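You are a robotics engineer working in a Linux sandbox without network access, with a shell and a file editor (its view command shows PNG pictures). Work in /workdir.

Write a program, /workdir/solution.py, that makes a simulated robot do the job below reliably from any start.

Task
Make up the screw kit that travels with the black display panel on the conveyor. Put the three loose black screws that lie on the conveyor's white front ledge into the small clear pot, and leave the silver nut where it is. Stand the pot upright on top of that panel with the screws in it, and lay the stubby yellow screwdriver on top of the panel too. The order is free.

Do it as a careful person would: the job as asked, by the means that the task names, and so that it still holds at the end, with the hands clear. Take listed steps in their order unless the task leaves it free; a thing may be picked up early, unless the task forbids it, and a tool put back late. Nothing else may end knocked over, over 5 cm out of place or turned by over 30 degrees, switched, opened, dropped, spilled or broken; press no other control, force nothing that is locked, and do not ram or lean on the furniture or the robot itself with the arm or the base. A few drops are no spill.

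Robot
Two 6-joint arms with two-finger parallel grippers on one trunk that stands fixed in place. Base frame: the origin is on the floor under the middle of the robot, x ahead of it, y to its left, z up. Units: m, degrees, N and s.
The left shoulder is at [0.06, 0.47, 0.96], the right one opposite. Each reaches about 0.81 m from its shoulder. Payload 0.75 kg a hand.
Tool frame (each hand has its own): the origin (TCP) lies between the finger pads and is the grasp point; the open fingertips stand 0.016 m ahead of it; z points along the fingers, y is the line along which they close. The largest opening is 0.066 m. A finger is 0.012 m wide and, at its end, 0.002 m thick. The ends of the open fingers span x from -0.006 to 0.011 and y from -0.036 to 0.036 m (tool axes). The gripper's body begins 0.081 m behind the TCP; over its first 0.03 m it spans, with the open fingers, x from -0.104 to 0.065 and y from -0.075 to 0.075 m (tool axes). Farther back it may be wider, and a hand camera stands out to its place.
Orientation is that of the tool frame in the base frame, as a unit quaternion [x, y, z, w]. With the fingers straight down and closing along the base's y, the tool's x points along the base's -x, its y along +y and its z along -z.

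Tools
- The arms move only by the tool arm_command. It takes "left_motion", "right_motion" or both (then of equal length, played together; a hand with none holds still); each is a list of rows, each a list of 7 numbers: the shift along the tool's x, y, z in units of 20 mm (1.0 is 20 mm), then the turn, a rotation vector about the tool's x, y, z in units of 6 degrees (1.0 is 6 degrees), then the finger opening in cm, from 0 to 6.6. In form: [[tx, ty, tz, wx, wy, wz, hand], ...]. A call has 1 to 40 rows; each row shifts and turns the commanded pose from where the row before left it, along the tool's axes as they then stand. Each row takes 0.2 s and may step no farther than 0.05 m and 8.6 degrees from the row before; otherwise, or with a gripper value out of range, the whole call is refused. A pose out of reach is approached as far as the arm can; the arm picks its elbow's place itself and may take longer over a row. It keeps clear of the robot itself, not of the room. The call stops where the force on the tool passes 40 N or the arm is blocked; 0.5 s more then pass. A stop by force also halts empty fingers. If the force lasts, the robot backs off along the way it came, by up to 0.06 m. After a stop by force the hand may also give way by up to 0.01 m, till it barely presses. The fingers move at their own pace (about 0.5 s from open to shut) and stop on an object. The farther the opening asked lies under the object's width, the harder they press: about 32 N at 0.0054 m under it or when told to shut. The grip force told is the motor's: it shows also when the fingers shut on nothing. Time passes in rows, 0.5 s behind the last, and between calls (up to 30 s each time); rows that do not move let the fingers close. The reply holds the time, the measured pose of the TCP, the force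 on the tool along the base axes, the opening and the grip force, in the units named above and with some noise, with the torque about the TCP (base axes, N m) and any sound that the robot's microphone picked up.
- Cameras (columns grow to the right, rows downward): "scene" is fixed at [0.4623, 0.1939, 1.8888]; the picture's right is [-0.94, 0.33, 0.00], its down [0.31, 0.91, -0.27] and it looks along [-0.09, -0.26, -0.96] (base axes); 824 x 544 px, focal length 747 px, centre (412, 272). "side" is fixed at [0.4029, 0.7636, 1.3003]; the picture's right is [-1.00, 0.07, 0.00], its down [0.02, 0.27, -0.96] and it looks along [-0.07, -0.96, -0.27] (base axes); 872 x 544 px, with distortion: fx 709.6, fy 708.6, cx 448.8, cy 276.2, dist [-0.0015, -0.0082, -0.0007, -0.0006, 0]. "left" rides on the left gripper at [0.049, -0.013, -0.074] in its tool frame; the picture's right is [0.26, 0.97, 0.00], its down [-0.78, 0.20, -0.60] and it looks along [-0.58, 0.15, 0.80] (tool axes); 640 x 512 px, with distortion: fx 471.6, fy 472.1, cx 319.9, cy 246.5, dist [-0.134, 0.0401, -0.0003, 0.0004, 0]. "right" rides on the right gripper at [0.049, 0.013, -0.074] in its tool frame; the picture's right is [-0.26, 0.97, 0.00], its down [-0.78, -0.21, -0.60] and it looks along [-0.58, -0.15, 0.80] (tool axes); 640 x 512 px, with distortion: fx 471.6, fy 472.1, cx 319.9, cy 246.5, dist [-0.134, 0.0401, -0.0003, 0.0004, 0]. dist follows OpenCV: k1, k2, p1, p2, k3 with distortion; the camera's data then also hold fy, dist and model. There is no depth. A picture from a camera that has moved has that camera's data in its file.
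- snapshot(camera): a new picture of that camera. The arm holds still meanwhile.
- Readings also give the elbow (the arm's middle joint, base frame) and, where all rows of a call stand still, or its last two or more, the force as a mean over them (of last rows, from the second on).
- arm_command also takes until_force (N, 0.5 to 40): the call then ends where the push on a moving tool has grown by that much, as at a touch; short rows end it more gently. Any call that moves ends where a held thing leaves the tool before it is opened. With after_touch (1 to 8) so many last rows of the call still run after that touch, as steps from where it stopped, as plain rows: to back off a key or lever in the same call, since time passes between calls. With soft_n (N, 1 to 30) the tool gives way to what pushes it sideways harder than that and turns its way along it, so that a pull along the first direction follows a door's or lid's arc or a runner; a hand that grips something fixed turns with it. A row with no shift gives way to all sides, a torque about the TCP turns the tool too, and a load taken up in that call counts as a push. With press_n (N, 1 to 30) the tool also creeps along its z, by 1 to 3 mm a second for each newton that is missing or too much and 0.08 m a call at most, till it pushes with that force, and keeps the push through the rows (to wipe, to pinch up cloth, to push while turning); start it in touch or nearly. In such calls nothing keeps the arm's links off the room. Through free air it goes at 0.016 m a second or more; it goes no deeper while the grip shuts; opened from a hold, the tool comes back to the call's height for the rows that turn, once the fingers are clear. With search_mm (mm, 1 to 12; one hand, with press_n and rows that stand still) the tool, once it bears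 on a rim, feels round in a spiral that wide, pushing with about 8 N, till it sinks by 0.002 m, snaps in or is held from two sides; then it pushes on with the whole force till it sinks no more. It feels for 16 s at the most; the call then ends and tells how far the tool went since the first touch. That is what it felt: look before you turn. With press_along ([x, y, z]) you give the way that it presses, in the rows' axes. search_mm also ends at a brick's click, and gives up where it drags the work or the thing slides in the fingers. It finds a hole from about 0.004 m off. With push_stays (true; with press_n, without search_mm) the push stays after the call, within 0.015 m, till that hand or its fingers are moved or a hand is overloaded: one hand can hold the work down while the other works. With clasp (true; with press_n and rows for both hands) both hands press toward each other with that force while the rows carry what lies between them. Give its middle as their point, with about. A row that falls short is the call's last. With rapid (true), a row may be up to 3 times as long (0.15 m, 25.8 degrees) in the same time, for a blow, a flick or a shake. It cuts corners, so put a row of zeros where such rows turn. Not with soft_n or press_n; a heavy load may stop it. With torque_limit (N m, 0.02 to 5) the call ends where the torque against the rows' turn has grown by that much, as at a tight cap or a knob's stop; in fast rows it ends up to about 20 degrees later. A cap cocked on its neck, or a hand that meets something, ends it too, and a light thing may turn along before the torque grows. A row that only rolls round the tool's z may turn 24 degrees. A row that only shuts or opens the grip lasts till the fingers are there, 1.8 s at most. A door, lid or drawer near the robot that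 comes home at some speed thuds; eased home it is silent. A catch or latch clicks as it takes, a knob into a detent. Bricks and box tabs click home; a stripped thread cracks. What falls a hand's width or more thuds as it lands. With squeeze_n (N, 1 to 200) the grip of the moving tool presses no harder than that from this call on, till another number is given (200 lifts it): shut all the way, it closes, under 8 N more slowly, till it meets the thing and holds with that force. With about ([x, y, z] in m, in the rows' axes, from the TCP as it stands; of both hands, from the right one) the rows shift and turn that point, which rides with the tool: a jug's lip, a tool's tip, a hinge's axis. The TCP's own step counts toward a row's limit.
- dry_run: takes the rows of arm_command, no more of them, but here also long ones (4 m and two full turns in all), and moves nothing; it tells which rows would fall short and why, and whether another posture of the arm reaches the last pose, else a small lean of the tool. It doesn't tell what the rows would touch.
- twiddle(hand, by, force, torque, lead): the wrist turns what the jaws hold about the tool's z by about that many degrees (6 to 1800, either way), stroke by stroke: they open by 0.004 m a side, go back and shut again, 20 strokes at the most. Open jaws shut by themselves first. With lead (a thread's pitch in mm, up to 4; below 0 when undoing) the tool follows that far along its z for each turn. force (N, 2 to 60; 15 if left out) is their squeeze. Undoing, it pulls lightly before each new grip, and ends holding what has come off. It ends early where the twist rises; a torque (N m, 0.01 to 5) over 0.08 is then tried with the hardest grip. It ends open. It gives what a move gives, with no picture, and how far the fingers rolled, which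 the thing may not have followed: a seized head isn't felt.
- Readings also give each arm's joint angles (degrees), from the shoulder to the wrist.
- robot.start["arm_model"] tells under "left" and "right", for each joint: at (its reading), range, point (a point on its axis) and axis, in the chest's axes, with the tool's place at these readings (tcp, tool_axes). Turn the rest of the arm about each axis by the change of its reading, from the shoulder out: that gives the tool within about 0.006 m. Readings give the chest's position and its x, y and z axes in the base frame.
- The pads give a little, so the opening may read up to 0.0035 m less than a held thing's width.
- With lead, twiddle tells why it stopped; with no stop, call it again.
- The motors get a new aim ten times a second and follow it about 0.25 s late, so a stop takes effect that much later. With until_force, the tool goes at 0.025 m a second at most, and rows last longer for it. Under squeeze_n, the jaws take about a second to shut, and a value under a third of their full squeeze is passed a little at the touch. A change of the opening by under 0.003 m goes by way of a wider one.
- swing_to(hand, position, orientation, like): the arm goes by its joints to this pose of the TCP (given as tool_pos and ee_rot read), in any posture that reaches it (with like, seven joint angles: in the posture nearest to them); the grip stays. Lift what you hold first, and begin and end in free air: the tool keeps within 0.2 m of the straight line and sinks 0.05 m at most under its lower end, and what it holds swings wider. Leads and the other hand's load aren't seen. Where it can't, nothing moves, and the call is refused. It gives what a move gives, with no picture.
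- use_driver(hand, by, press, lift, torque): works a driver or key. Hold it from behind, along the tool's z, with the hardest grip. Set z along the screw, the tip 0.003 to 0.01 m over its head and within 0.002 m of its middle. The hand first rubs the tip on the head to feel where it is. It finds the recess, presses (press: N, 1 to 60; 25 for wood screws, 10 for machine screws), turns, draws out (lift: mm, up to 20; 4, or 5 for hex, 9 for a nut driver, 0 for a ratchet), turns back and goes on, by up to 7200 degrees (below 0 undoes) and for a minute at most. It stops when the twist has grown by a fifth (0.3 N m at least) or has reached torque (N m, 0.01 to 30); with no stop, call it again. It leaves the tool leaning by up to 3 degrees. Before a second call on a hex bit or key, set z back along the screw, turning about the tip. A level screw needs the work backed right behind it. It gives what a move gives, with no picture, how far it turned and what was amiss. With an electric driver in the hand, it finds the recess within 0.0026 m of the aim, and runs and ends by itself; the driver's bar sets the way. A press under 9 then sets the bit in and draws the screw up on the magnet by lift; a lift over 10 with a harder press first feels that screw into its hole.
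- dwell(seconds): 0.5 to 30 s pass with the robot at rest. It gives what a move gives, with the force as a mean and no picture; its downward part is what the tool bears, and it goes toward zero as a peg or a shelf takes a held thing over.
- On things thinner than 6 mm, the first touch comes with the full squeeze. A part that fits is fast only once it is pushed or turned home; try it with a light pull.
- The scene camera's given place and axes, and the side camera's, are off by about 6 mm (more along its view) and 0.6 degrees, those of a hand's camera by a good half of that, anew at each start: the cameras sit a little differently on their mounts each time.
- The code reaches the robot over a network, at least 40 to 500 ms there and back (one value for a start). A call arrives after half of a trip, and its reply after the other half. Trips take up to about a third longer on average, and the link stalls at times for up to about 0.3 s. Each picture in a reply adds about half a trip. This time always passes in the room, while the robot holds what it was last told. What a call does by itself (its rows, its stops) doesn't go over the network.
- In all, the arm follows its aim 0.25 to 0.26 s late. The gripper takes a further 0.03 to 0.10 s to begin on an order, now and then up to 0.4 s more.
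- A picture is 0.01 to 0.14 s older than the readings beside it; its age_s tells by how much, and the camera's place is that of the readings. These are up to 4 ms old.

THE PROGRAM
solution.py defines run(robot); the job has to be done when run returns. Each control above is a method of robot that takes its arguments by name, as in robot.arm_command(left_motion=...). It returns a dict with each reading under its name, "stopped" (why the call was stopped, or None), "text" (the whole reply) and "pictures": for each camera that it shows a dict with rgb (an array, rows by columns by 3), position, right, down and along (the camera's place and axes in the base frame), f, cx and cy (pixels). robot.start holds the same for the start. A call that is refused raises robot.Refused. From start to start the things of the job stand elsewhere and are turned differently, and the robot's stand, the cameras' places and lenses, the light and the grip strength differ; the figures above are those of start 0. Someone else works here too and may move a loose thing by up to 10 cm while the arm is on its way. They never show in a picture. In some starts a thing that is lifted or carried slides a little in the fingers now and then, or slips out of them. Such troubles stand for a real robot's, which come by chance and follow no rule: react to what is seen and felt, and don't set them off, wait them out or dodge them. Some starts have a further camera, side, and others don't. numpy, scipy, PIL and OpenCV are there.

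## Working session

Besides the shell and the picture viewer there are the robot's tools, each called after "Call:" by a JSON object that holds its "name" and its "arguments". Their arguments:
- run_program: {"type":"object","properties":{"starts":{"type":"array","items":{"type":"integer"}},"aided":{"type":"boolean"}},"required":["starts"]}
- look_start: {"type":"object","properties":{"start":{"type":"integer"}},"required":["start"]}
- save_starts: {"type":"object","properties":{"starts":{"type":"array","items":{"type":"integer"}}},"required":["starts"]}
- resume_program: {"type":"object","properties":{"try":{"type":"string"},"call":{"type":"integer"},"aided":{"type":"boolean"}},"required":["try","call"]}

Start 0 reads:
time_s: 0.0
left_tool_pos: [0.2719, 0.1024, 1.1723]
left_ee_rot: [0.0, 1.0, 0.004, -0.003]
left_wrist_force: [-0.7, -0.3, 0.2]
left_moment: [-0.08, 0.06, -0.04]
left_finger_gap: 0.066
left_gripper_force: 0.0
left_joint angles: [60.1, 23.0, 0.0, 35.1, 0.0, 122.6, 60.0]
left_elbow: [0.1459, 0.321, 1.2127]
right_tool_pos: [0.2673, -0.1129, 1.1715]
right_ee_rot: [0.0, 1.0, -0.006, -0.003]
right_wrist_force: [-0.5, -0.5, -0.5]
right_moment: [0.06, -0.02, 0.05]
right_finger_gap: 0.066
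right_gripper_force: 0.0
right_joint angles: [59.9, 19.0, 0.0, 41.6, 0.0, 120.1, 59.8]
right_elbow: [0.137, -0.3371, 1.2239]
chest position: [-0.0, 0.0, 0.9602]
chest axes: [[1.0, -0.0002, 0.0], [0.0002, 1.0, 0.0], [0.0, 0.0, 1.0]]
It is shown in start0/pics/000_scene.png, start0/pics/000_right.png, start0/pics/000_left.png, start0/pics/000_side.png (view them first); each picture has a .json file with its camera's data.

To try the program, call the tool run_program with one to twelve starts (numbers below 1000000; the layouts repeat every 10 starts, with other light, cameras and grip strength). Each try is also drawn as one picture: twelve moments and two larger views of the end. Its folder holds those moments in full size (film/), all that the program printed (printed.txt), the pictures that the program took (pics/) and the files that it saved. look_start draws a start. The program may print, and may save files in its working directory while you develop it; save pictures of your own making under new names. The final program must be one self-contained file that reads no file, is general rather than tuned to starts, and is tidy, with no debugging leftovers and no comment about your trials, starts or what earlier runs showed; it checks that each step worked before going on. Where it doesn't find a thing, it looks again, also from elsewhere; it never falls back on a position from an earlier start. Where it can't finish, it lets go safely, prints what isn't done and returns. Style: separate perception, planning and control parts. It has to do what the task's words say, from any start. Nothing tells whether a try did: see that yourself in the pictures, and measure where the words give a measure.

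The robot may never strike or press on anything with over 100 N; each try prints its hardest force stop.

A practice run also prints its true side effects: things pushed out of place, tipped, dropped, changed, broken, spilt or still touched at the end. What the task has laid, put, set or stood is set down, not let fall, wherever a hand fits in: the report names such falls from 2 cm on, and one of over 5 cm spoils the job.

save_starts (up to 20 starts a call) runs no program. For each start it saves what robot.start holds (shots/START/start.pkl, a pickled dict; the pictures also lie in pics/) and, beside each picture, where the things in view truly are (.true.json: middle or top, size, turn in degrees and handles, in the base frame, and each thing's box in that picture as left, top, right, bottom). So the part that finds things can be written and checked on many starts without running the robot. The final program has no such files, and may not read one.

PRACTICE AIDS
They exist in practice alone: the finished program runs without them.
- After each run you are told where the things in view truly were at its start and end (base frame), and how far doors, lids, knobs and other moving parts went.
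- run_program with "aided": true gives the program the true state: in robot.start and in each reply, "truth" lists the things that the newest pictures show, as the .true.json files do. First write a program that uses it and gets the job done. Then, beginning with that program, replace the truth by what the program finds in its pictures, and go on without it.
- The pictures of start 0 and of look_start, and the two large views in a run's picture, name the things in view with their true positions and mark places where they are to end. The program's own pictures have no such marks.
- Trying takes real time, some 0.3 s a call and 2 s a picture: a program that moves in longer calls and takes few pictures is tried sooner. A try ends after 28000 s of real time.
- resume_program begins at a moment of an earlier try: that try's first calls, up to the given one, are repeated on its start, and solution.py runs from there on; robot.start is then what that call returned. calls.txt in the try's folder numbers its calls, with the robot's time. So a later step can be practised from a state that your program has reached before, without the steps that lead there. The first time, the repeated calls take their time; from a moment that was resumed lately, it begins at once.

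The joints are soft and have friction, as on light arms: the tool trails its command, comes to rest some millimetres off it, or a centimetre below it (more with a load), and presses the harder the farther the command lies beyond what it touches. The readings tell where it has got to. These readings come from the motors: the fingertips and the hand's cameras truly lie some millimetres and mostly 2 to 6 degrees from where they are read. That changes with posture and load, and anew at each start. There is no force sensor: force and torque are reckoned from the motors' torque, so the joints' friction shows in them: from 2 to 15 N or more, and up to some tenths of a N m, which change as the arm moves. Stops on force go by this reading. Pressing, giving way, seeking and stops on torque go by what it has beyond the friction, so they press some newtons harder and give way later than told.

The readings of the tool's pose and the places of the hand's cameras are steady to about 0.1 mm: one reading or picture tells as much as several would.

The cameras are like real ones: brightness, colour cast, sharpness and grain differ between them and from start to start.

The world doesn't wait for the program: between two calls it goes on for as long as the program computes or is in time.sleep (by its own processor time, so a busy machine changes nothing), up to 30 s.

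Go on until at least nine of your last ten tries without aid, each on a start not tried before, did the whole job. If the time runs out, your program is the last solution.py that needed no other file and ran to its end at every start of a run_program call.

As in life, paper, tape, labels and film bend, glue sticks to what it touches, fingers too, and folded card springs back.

```bash
cd /workdir; ls -laR . | head -50; cat start0/pics/*.json; nproc; free -g; python3 -c "import cv2, scipy, numpy; print(cv2.__version__, scipy.__version__, numpy.__version__)"; python3 --version; pip list 2>/dev/null
```

```text
.:
total 16
drwxr-xr-x  4 agent agent 4096 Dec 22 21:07 .
drwxr-xr-x 22 root  root  4096 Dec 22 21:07 ..
drwxr-xr-x  2 agent agent 4096 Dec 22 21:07 pics
drwxr-xr-x  3 agent agent 4096 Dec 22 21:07 start0

./pics:
total 8
drwxr-xr-x 2 agent agent 4096 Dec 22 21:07 .
drwxr-xr-x 4 agent agent 4096 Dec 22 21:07 ..

./start0:
total 12
drwxr-xr-x 3 agent agent 4096 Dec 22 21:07 .
drwxr-xr-x 4 agent agent 4096 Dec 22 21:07 ..
drwxr-xr-x 2 agent agent 4096 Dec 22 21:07 pics

./start0/pics:
total 2176
drwxr-xr-x 2 agent agent   4096 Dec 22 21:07 .
drwxr-xr-x 3 agent agent   4096 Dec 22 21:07 ..
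-rw-r--r-- 1 agent agent    276 Jan  1  1970 000_left.json
-rw-r--r-- 1 agent agent 467450 Jan  1  1970 000_left.png
-rw-r--r-- 1 agent agent    277 Jan  1  1970 000_right.json
-rw-r--r-- 1 agent agent 455006 Jan  1  1970 000_right.png
-rw-r--r-- 1 agent agent    195 Jan  1  1970 000_scene.json
-rw-r--r-- 1 agent agent 661191 Jan  1  1970 000_scene.png
-rw-r--r-- 1 agent agent    276 Jan  1  1970 000_side.json
-rw-r--r-- 1 agent agent 609391 Jan  1  1970 000_side.png
{"position": [0.2227, 0.0887, 1.2461], "right": [-0.2565, 0.9664, 0.0106], "down": [0.7791, 0.2002, 0.5941], "along": [0.5721, 0.1607, -0.8043], "f": 471.6, "cx": 319.9, "cy": 246.5, "fy": 472.1, "dist": [-0.134, 0.0401, -0.0003, 0.0004, 0], "model": "radial", "age_s": 0.045}{"position": [0.2204, -0.0995, 1.246], "right": [0.2551, 0.9668, -0.0127], "down": [0.7794, -0.1979, 0.5945], "along": [0.5722, -0.1615, -0.804], "f": 471.6, "cx": 319.9, "cy": 246.5, "fy": 472.1, "dist": [-0.134, 0.0401, -0.0003, 0.0004, 0], "model": "radial", "age_s": 0.036}{"position": [0.4623, 0.1939, 1.8888], "right": [-0.945, 0.327, 0.0], "down": [0.3146, 0.9094, -0.2722], "along": [-0.089, -0.2572, -0.9622], "f": 747.3, "cx": 412.0, "cy": 272.0, "age_s": 0.056}{"position": [0.4029, 0.7636, 1.3003], "right": [-0.9973, 0.0732, 0.0], "down": [0.02, 0.2731, -0.9618], "along": [-0.0704, -0.9592, -0.2739], "f": 709.6, "cx": 448.8, "cy": 276.2, "fy": 708.6, "dist": [-0.0015, -0.0082, -0.0007, -0.0006, 0], "model": "radial", "age_s": 0.04}2
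               total        used        free      shared  buff/cache   available
Mem:               3           0           3           0           0           3
Swap:              0           0           0
4.12.0 1.16.1 2.3.5
Python 3.13.15
```

View /workdir/start0/pics/000_scene.png

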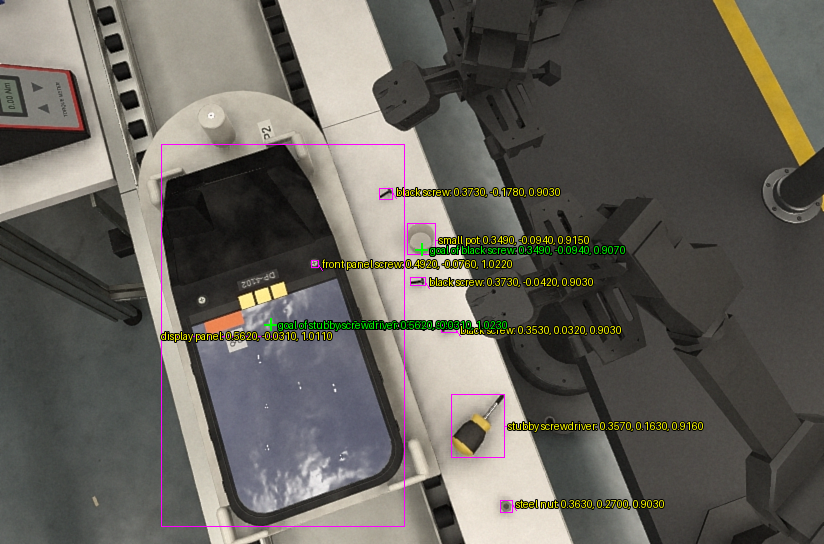

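View /workdir/start0/pics/000_right.png

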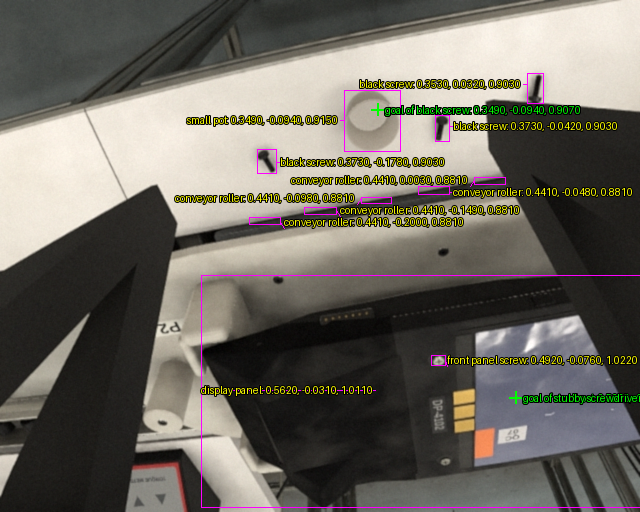

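View /workdir/start0/pics/000_left.png

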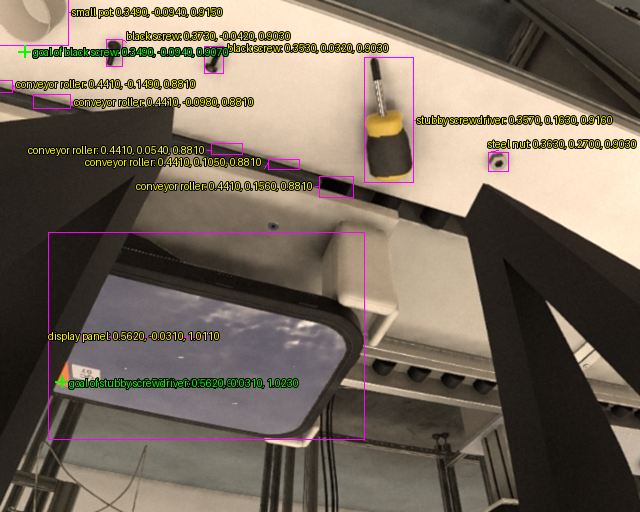

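View /workdir/start0/pics/000_side.png

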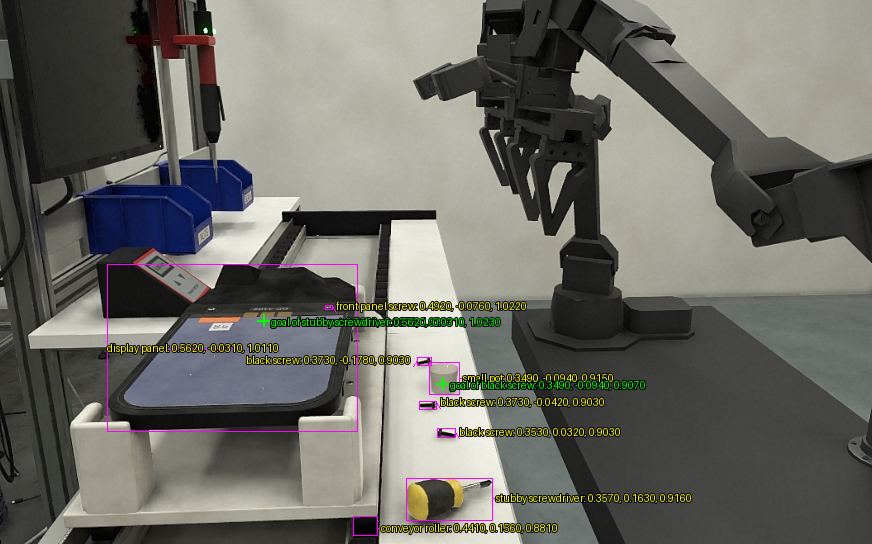

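Call:
{"name": "save_starts", "arguments": {"starts": [0,1,2,3,4,5,6,7,8,9,10,11,12,13,14,15,16,17,18,19]}}

```text
shots/0: start.pkl, pics/000_scene.true.json, pics/000_right.true.json, pics/000_left.true.json, pics/000_side.true.json
shots/1: start.pkl, pics/000_scene.true.json, pics/000_right.true.json, pics/000_left.true.json, pics/000_side.true.json
shots/2: start.pkl, pics/000_scene.true.json, pics/000_right.true.json, pics/000_left.true.json, pics/000_side.true.json
shots/3: start.pkl, pics/000_scene.true.json, pics/000_right.true.json, pics/000_left.true.json, pics/000_side.true.json
shots/4: start.pkl, pics/000_scene.true.json, pics/000_right.true.json, pics/000_left.true.json, pics/000_side.true.json
shots/5: start.pkl, pics/000_scene.true.json, pics/000_right.true.json, pics/000_left.true.json, pics/000_side.true.json
shots/6: start.pkl, pics/000_scene.true.json, pics/000_right.true.json, pics/000_left.true.json, pics/000_side.true.json
shots/7: start.pkl, pics/000_scene.true.json, pics/000_right.true.json, pics/000_left.true.json, pics/000_side.true.json
shots/8: start.pkl, pics/000_scene.true.json, pics/000_right.true.json, pics/000_left.true.json, pics/000_side.true.json
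shots/9: start.pkl, pics/000_scene.true.json, pics/000_right.true.json, pics/000_left.true.json, pics/000_side.true.json
shots/10: start.pkl, pics/000_scene.true.json, pics/000_right.true.json, pics/000_left.true.json, pics/000_side.true.json
shots/11: start.pkl, pics/000_scene.true.json, pics/000_right.true.json, pics/000_left.true.json, pics/000_side.true.json
shots/12: start.pkl, pics/000_scene.true.json, pics/000_right.true.json, pics/000_left.true.json, pics/000_side.true.json
shots/13: start.pkl, pics/000_scene.true.json, pics/000_right.true.json, pics/000_left.true.json, pics/000_side.true.json
shots/14: start.pkl, pics/000_scene.true.json, pics/000_right.true.json, pics/000_left.true.json, pics/000_side.true.json
shots/15: start.pkl, pics/000_scene.true.json, pics/000_right.true.json, pics/000_left.true.json, pics/000_side.true.json
shots/16: start.pkl, pics/000_scene.true.json, pics/000_right.true.json, pics/000_left.true.json, pics/000_side.true.json
shots/17: start.pkl, pics/000_scene.true.json, pics/000_right.true.json, pics/000_left.true.json, pics/000_side.true.json
shots/18: start.pkl, pics/000_scene.true.json, pics/000_right.true.json, pics/000_left.true.json, pics/000_side.true.json
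shots/19: start.pkl, pics/000_scene.true.json, pics/000_right.true.json, pics/000_left.true.json, pics/000_side.true.json
```

```bash
cd /workdir; ls shots/0 shots/0/pics; cat shots/0/pics/000_scene.true.json; echo; python3 -c "
import pickle,numpy as np
d=pickle.load(open('shots/0/start.pkl','rb'))
for k,v in d.items():
    if k=='pictures':
        for c,p in v.items(): print(c,{a:(b if a!='rgb' else (b.shape,b.dtype)) for a,b in p.items()})
    else: print(k,':',v)
"
```

```text
shots/0:
pics
start.pkl

shots/0/pics:
000_left.json
000_left.png
000_left.true.json
000_right.json
000_right.png
000_right.true.json
000_scene.json
000_scene.png
000_scene.true.json
000_side.json
000_side.png
000_side.true.json
{"time_s": 0.0, "things": [{"name": "black screw", "centre": [0.373, -0.178, 0.903], "size": [0.01, 0.009, 0.02], "yaw": -90.0, "tilt": 97, "foot_top_z": [0.896, 0.911], "box": [379, 188, 392, 199]}, {"name": "small pot", "centre": [0.349, -0.094, 0.915], "size": [0.038, 0.037, 0.03], "yaw": -158.0, "tilt": 0, "foot_top_z": [0.9, 0.93], "box": [407, 223, 435, 254]}, {"name": "black screw", "centre": [0.373, -0.042, 0.903], "size": [0.01, 0.009, 0.02], "yaw": -90.0, "tilt": 97, "foot_top_z": [0.896, 0.911], "box": [410, 277, 425, 285]}, {"name": "black screw", "centre": [0.353, 0.032, 0.903], "size": [0.01, 0.009, 0.02], "yaw": -90.0, "tilt": 97, "foot_top_z": [0.896, 0.911], "box": [441, 325, 456, 332]}, {"name": "display panel", "centre": [0.562, -0.031, 1.011], "size": [0.452, 0.206, 0.078], "yaw": -90.0, "tilt": 0, "foot_top_z": [0.972, 1.05], "box": [161, 144, 404, 526]}, {"name": "stubby screwdriver", "centre": [0.357, 0.163, 0.916], "size": [0.095, 0.036, 0.033], "yaw": -149.0, "tilt": 0, "foot_top_z": [0.9, 0.933], "handles": [[0.379, 0.177, 0.916]], "box": [451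, 394, 504, 457]}, {"name": "front panel screw", "centre": [0.492, -0.076, 1.022], "moves": "turns", "axis": [0.0, 0.0, -1.0], "pivot": [0.492, -0.076, 1.016], "now": 1440.0, "shut_open": [0.0, 1440.0], "box": [311, 260, 318, 267]}, {"name": "steel nut", "centre": [0.363, 0.27, 0.903], "size": [0.015, 0.013, 0.006], "yaw": -90.0, "tilt": 0, "foot_top_z": [0.9, 0.906], "box": [500, 500, 512, 512]}, {"name": "conveyor roller", "centre": [0.441, 0.105, 0.881], "moves": "turns", "axis": [1.0, 0.0, 0.0], "pivot": [0.441, 0.105, 0.881], "now": 0.0, "shut_open": [0.0, 360.0]}, {"name": "conveyor roller", "centre": [0.441, 0.054, 0.881], "moves": "turns", "axis": [1.0, 0.0, 0.0], "pivot": [0.441, 0.054, 0.881], "now": 0.0, "shut_open": [0.0, 360.0]}, {"name": "conveyor roller", "centre": [0.441, -0.098, 0.881], "moves": "turns", "axis": [1.0, 0.0, 0.0], "pivot": [0.441, -0.098, 0.881], "now": 0.0, "shut_open": [0.0, 360.0]}, {"name": "conveyor roller", "centre": [0.441, -0.149, 0.881], "moves": "turns", "axis": [1.0, 0.0, 0.0], "pivot": [0.441, -0.149, 0.881], "now": 0.0, "shut_open": [0.0, 360.0]}, {"name": "conveyor roller", "centre": [0.441, 0.156, 0.881], "moves": "turns", "axis": [1.0, 0.0, 0.0], "pivot": [0.441, 0.156, 0.881], "now": 0.0, "shut_open": [0.0, 360.0]}, {"name": "conveyor roller", "centre": [0.441, -0.048, 0.881], "moves": "turns", "axis": [1.0, 0.0, 0.0], "pivot": [0.441, -0.048, 0.881], "now": 0.0, "shut_open": [0.0, 360.0]}, {"name": "conveyor roller", "centre": [0.441, 0.003, 0.881], "moves": "turns", "axis": [1.0, 0.0, 0.0], "pivot": [0.441, 0.003, 0.881], "now": 0.0, "shut_open": [0.0, 360.0]}, {"name": "conveyor roller", "centre": [0.441, -0.2, 0.881], "moves": "turns", "axis": [1.0, 0.0, 0.0], "pivot": [0.441, -0.2, 0.881], "now": 0.0, "shut_open": [0.0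, 360.0]}]}
stopped : None
text : time_s: 0.0
left_tool_pos: [0.2719, 0.1024, 1.1723]
left_ee_rot: [0.0, 1.0, 0.004, -0.003]
left_wrist_force: [-0.7, -0.3, 0.2]
left_moment: [-0.08, 0.06, -0.04]
left_finger_gap: 0.066
left_gripper_force: 0.0
left_joint angles: [60.1, 23.0, 0.0, 35.1, 0.0, 122.6, 60.0]
left_elbow: [0.1459, 0.321, 1.2127]
right_tool_pos: [0.2673, -0.1129, 1.1715]
right_ee_rot: [0.0, 1.0, -0.006, -0.003]
right_wrist_force: [-0.5, -0.5, -0.5]
right_moment: [0.06, -0.02, 0.05]
right_finger_gap: 0.066
right_gripper_force: 0.0
right_joint angles: [59.9, 19.0, 0.0, 41.6, 0.0, 120.1, 59.8]
right_elbow: [0.137, -0.3371, 1.2239]
chest position: [-0.0, 0.0, 0.9602]
chest axes: [[1.0, -0.0002, 0.0], [0.0002, 1.0, 0.0], [0.0, 0.0, 1.0]]
time_s : 0.0
left_tool_pos : [0.2719, 0.1024, 1.1723]
left_ee_rot : [0.0, 1.0, 0.004, -0.003]
left_wrist_force : [-0.7, -0.3, 0.2]
left_moment : [-0.08, 0.06, -0.04]
left_finger_gap : 0.066
left_gripper_force : 0.0
left_joint angles : [60.1, 23.0, 0.0, 35.1, 0.0, 122.6, 60.0]
left_elbow : [0.1459, 0.321, 1.2127]
right_tool_pos : [0.2673, -0.1129, 1.1715]
right_ee_rot : [0.0, 1.0, -0.006, -0.003]
right_wrist_force : [-0.5, -0.5, -0.5]
right_moment : [0.06, -0.02, 0.05]
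right_finger_gap : 0.066
right_gripper_force : 0.0
right_joint angles : [59.9, 19.0, 0.0, 41.6, 0.0, 120.1, 59.8]
right_elbow : [0.137, -0.3371, 1.2239]
chest position : [-0.0, 0.0, 0.9602]
chest axes : [[1.0, -0.0002, 0.0], [0.0002, 1.0, 0.0], [0.0, 0.0, 1.0]]
scene {'position': array([0.4623, 0.1939, 1.8888]), 'right': array([-0.945,  0.327,  0.   ]), 'down': array([ 0.3146,  0.9094, -0.2722]), 'along': array([-0.089 , -0.2572, -0.9622]), 'f': 747.3, 'cx': 412.0, 'cy': 272.0, 'age_s': 0.056, 'rgb': ((544, 824, 3), dtype('uint8'))}
right {'position': array([ 0.2204, -0.0995,  1.246 ]), 'right': array([ 0.2551,  0.9668, -0.0127]), 'down': array([ 0.7794, -0.1979,  0.5945]), 'along': array([ 0.5722, -0.1615, -0.804 ]), 'f': 471.6, 'cx': 319.9, 'cy': 246.5, 'fy': 472.1, 'dist': array([-0.134 ,  0.0401, -0.0003,  0.0004,  0.    ]), 'model': 'radial', 'age_s': 0.036, 'rgb': ((512, 640, 3), dtype('uint8'))}
left {'position': array([0.2227, 0.0887, 1.2461]), 'right': array([-0.2565,  0.9664,  0.0106]), 'down': array([0.7791, 0.2002, 0.5941]), 'along': array([ 0.5721,  0.1607, -0.8043]), 'f': 471.6, 'cx': 319.9, 'cy': 246.5, 'fy': 472.1, 'dist': array([-0.134 ,  0.0401, -0.0003,  0.0004,  0.    ]), 'model': 'radial', 'age_s': 0.045, 'rgb': ((512, 640, 3), dtype('uint8'))}
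side {'position': array([0.4029, 0.7636, 1.3003]), 'right': array([-0.9973,  0.0732,  0.    ]), 'down': array([ 0.02  ,  0.2731, -0.9618]), 'along': array([-0.0704, -0.9592, -0.2739]), 'f': 709.6, 'cx': 448.8, 'cy': 276.2, 'fy': 708.6, 'dist': array([-0.0015, -0.0082, -0.0007, -0.0006,  0.    ]), 'model': 'radial', 'age_s': 0.04, 'rgb': ((544, 872, 3), dtype('uint8'))}
arm_model : {'left': {'at': [60.05, 22.96, 0.0, 35.07, 0.03, 122.62, 60.01], 'range': [[-175.0, 175.0], [-104.0, 70.0], [0.0, 0.0], [2.0, 178.0], [-175.0, 175.0], [-105.0, 126.0], [-175.0, 175.0]], 'point': [[0.06, 0.47, -0.0481], [0.06, 0.47, 0.0], [0.06, 0.47, 0.0], [0.1458, 0.3211, 0.253], [0.2305, 0.1741, 0.3589], [0.2728, 0.1006, 0.4119], [0.2722, 0.1016, 0.3072]], 'axis': [[0.0, 0.0, -1.0], [0.8665, 0.4992, 0.0], [0.0, 0.0, 0.0], [0.8665, 0.4992, 0.0], [-0.4234, 0.735, -0.5296], [0.8666, 0.4989, -0.0004], [0.0059, -0.0094, 0.9999]], 'slides': [False, False, False, False, False, False, False], 'tcp': [0.2717, 0.1025, 0.2122], 'tool_axes': [[-1.0, 0.0002, 0.0051], [0.0003, 1.0, 0.0094], [-0.0051, 0.0094, -0.9999]]}, 'right': {'at': [59.85, 19.04, 0.0, 41.58, -0.04, 120.14, 59.78], 'range': [[-175.0, 175.0], [-104.0, 70.0], [0.0, 0.0], [2.0, 178.0], [-175.0, 175.0], [-105.0, 126.0], [-175.0, 175.0]], 'point': [[0.06, -0.47, -0.048], [0.06, -0.47, 0.0], [0.06, -0.47, 0.0], [0.1374, -0.3367, 0.2642], [0.2249, -0.186, 0.3623], [0.2687, -0.1106, 0.4114], [0.2681, -0.1119, 0.3066]], 'axis': [[0.0, 0.0, 1.0], [-0.8647, 0.5022, 0.0], [0.0, 0.0, 0.0], [-0.8647, 0.5022, 0.0], [0.4376, 0.7535, 0.4907], [-0.8645, 0.5026, -0.0007], [-0.0061, -0.0117, -0.9999]], 'slides': [False, False, False, False, False, False, False], 'tcp': [0.2676, -0.113, 0.2116], 'tool_axes': [[-1.0, -0.0001, 0.0053], [-0.0002, 0.9999, -0.0117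], [-0.0053, -0.0117, -0.9999]]}}
```

```bash
cd /workdir; python3 -c "
import pickle,json,numpy as np,cv2
ims=[]
for s in range(20):
    d=pickle.load(open(f'shots/{s}/start.pkl','rb'))
    t=json.load(open(f'shots/{s}/pics/000_scene.true.json'))
    print(s, list(d['pictures']), d['pictures']['scene']['position'], d['pictures']['scene']['rgb'].shape, d['left_tool_pos'], d['right_tool_pos'], d['chest position'])
    ims.append(cv2.resize(np.array(d['pictures']['scene']['rgb']),(618,408)))
for k in range(2):
    g=np.vstack([np.hstack(ims[k*9+i*3:k*9+i*3+3]) for i in range(3)])
    cv2.imwrite(f'pics/grid{k}.png',g[:,:,::-1])
"
```

```text
0 ['scene', 'right', 'left', 'side'] [0.4623 0.1939 1.8888] (544, 824, 3) [0.2719, 0.1024, 1.1723] [0.2673, -0.1129, 1.1715] [-0.0, 0.0, 0.9602]
1 ['scene', 'right', 'left', 'side'] [0.5449 0.2374 1.8597] (544, 824, 3) [0.3046, 0.1819, 1.1723] [0.2737, -0.0977, 1.1714] [-0.0001, -0.0001, 0.9599]
2 ['scene', 'right', 'left', 'side'] [ 0.6293 -0.2404  1.9244] (544, 824, 3) [0.2574, 0.1339, 1.1718] [0.3006, -0.4703, 1.1588] [0.0001, 0.0001, 0.9601]
3 ['scene', 'right', 'left', 'side'] [0.5832 0.1961 1.8796] (544, 824, 3) [0.2605, 0.1282, 1.1718] [0.2729, -0.0996, 1.1713] [0.0001, -0.0002, 0.9601]
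4 ['scene', 'right', 'left', 'side'] [0.3467 0.1408 1.9092] (544, 824, 3) [0.2619, 0.1261, 1.1728] [0.2651, -0.1172, 1.1724] [0.0001, -0.0, 0.9599]
5 ['scene', 'right', 'left', 'side'] [ 0.0354 -0.0714  1.9137] (544, 824, 3) [0.2838, 0.2128, 1.1729] [0.3003, -0.4708, 1.1585] [0.0, -0.0002, 0.9601]
6 ['scene', 'right', 'left', 'side'] [0.6473 0.2086 1.9728] (544, 824, 3) [0.3006, 0.4696, 1.1696] [0.3066, -0.1788, 1.1724] [-0.0, -0.0, 0.96]
7 ['scene', 'right', 'left', 'side'] [0.4761 0.0673 1.9574] (544, 824, 3) [0.2667, 0.1148, 1.1723] [0.3005, -0.4706, 1.1584] [-0.0001, 0.0002, 0.9599]
8 ['scene', 'right', 'left', 'side'] [ 0.4137 -0.3142  1.9298] (544, 824, 3) [0.2543, 0.1404, 1.1722] [0.3004, -0.4705, 1.1586] [0.0, 0.0001, 0.9601]
9 ['scene', 'right', 'left', 'side'] [0.6091 0.2406 1.9651] (544, 824, 3) [0.3002, 0.4696, 1.1695] [0.3048, -0.1806, 1.1722] [-0.0001, -0.0001, 0.96]
10 ['scene', 'right', 'left', 'side'] [0.6225 0.2209 1.9806] (544, 824, 3) [0.3004, 0.4698, 1.1722] [0.2561, -0.1365, 1.1721] [-0.0002, -0.0, 0.9599]
11 ['scene', 'right', 'left', 'side'] [ 0.5023 -0.2357  1.859 ] (544, 824, 3) [0.2681, 0.1125, 1.1718] [0.2617, -0.1257, 1.1718] [0.0001, -0.0, 0.96]
12 ['scene', 'right', 'left', 'side'] [ 0.4222 -0.2092  1.9761] (544, 824, 3) [0.3039, 0.1832, 1.1721] [0.3006, -0.4702, 1.1586] [0.0001, -0.0001, 0.9602]
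13 ['scene', 'right', 'left', 'side'] [0.6441 0.1474 1.8656] (544, 824, 3) [0.2595, 0.1301, 1.172] [0.2704, -0.1065, 1.1714] [-0.0, -0.0, 0.9601]
14 ['scene', 'right', 'left', 'side'] [ 0.3106 -0.0332  1.9164] (544, 824, 3) [0.2612, 0.1267, 1.1727] [0.268, -0.1113, 1.1723] [0.0002, -0.0001, 0.9599]
15 ['scene', 'right', 'left', 'side'] [ 0.7312 -0.1385  1.9156] (544, 824, 3) [0.2532, 0.1419, 1.1723] [0.3004, -0.4707, 1.1589] [0.0, 0.0, 0.9601]
16 ['scene', 'right', 'left', 'side'] [0.5556 0.0823 1.8919] (544, 824, 3) [0.2733, 0.0991, 1.1714] [0.3038, -0.1826, 1.1724] [0.0, -0.0, 0.96]
17 ['scene', 'right', 'left', 'side'] [0.2906 0.1383 1.9294] (544, 824, 3) [0.2562, 0.1371, 1.1724] [0.264, -0.121, 1.172] [0.0, -0.0, 0.96]
18 ['scene', 'right', 'left', 'side'] [0.3499 0.1707 1.9118] (544, 824, 3) [0.2609, 0.1277, 1.1717] [0.2734, -0.099, 1.1719] [-0.0001, -0.0001, 0.9601]
19 ['scene', 'right', 'left', 'side'] [ 0.4184 -0.1172  1.9093] (544, 824, 3) [0.2738, 0.0979, 1.172] [0.2566, -0.136, 1.1723] [-0.0001, 0.0001, 0.9598]
```

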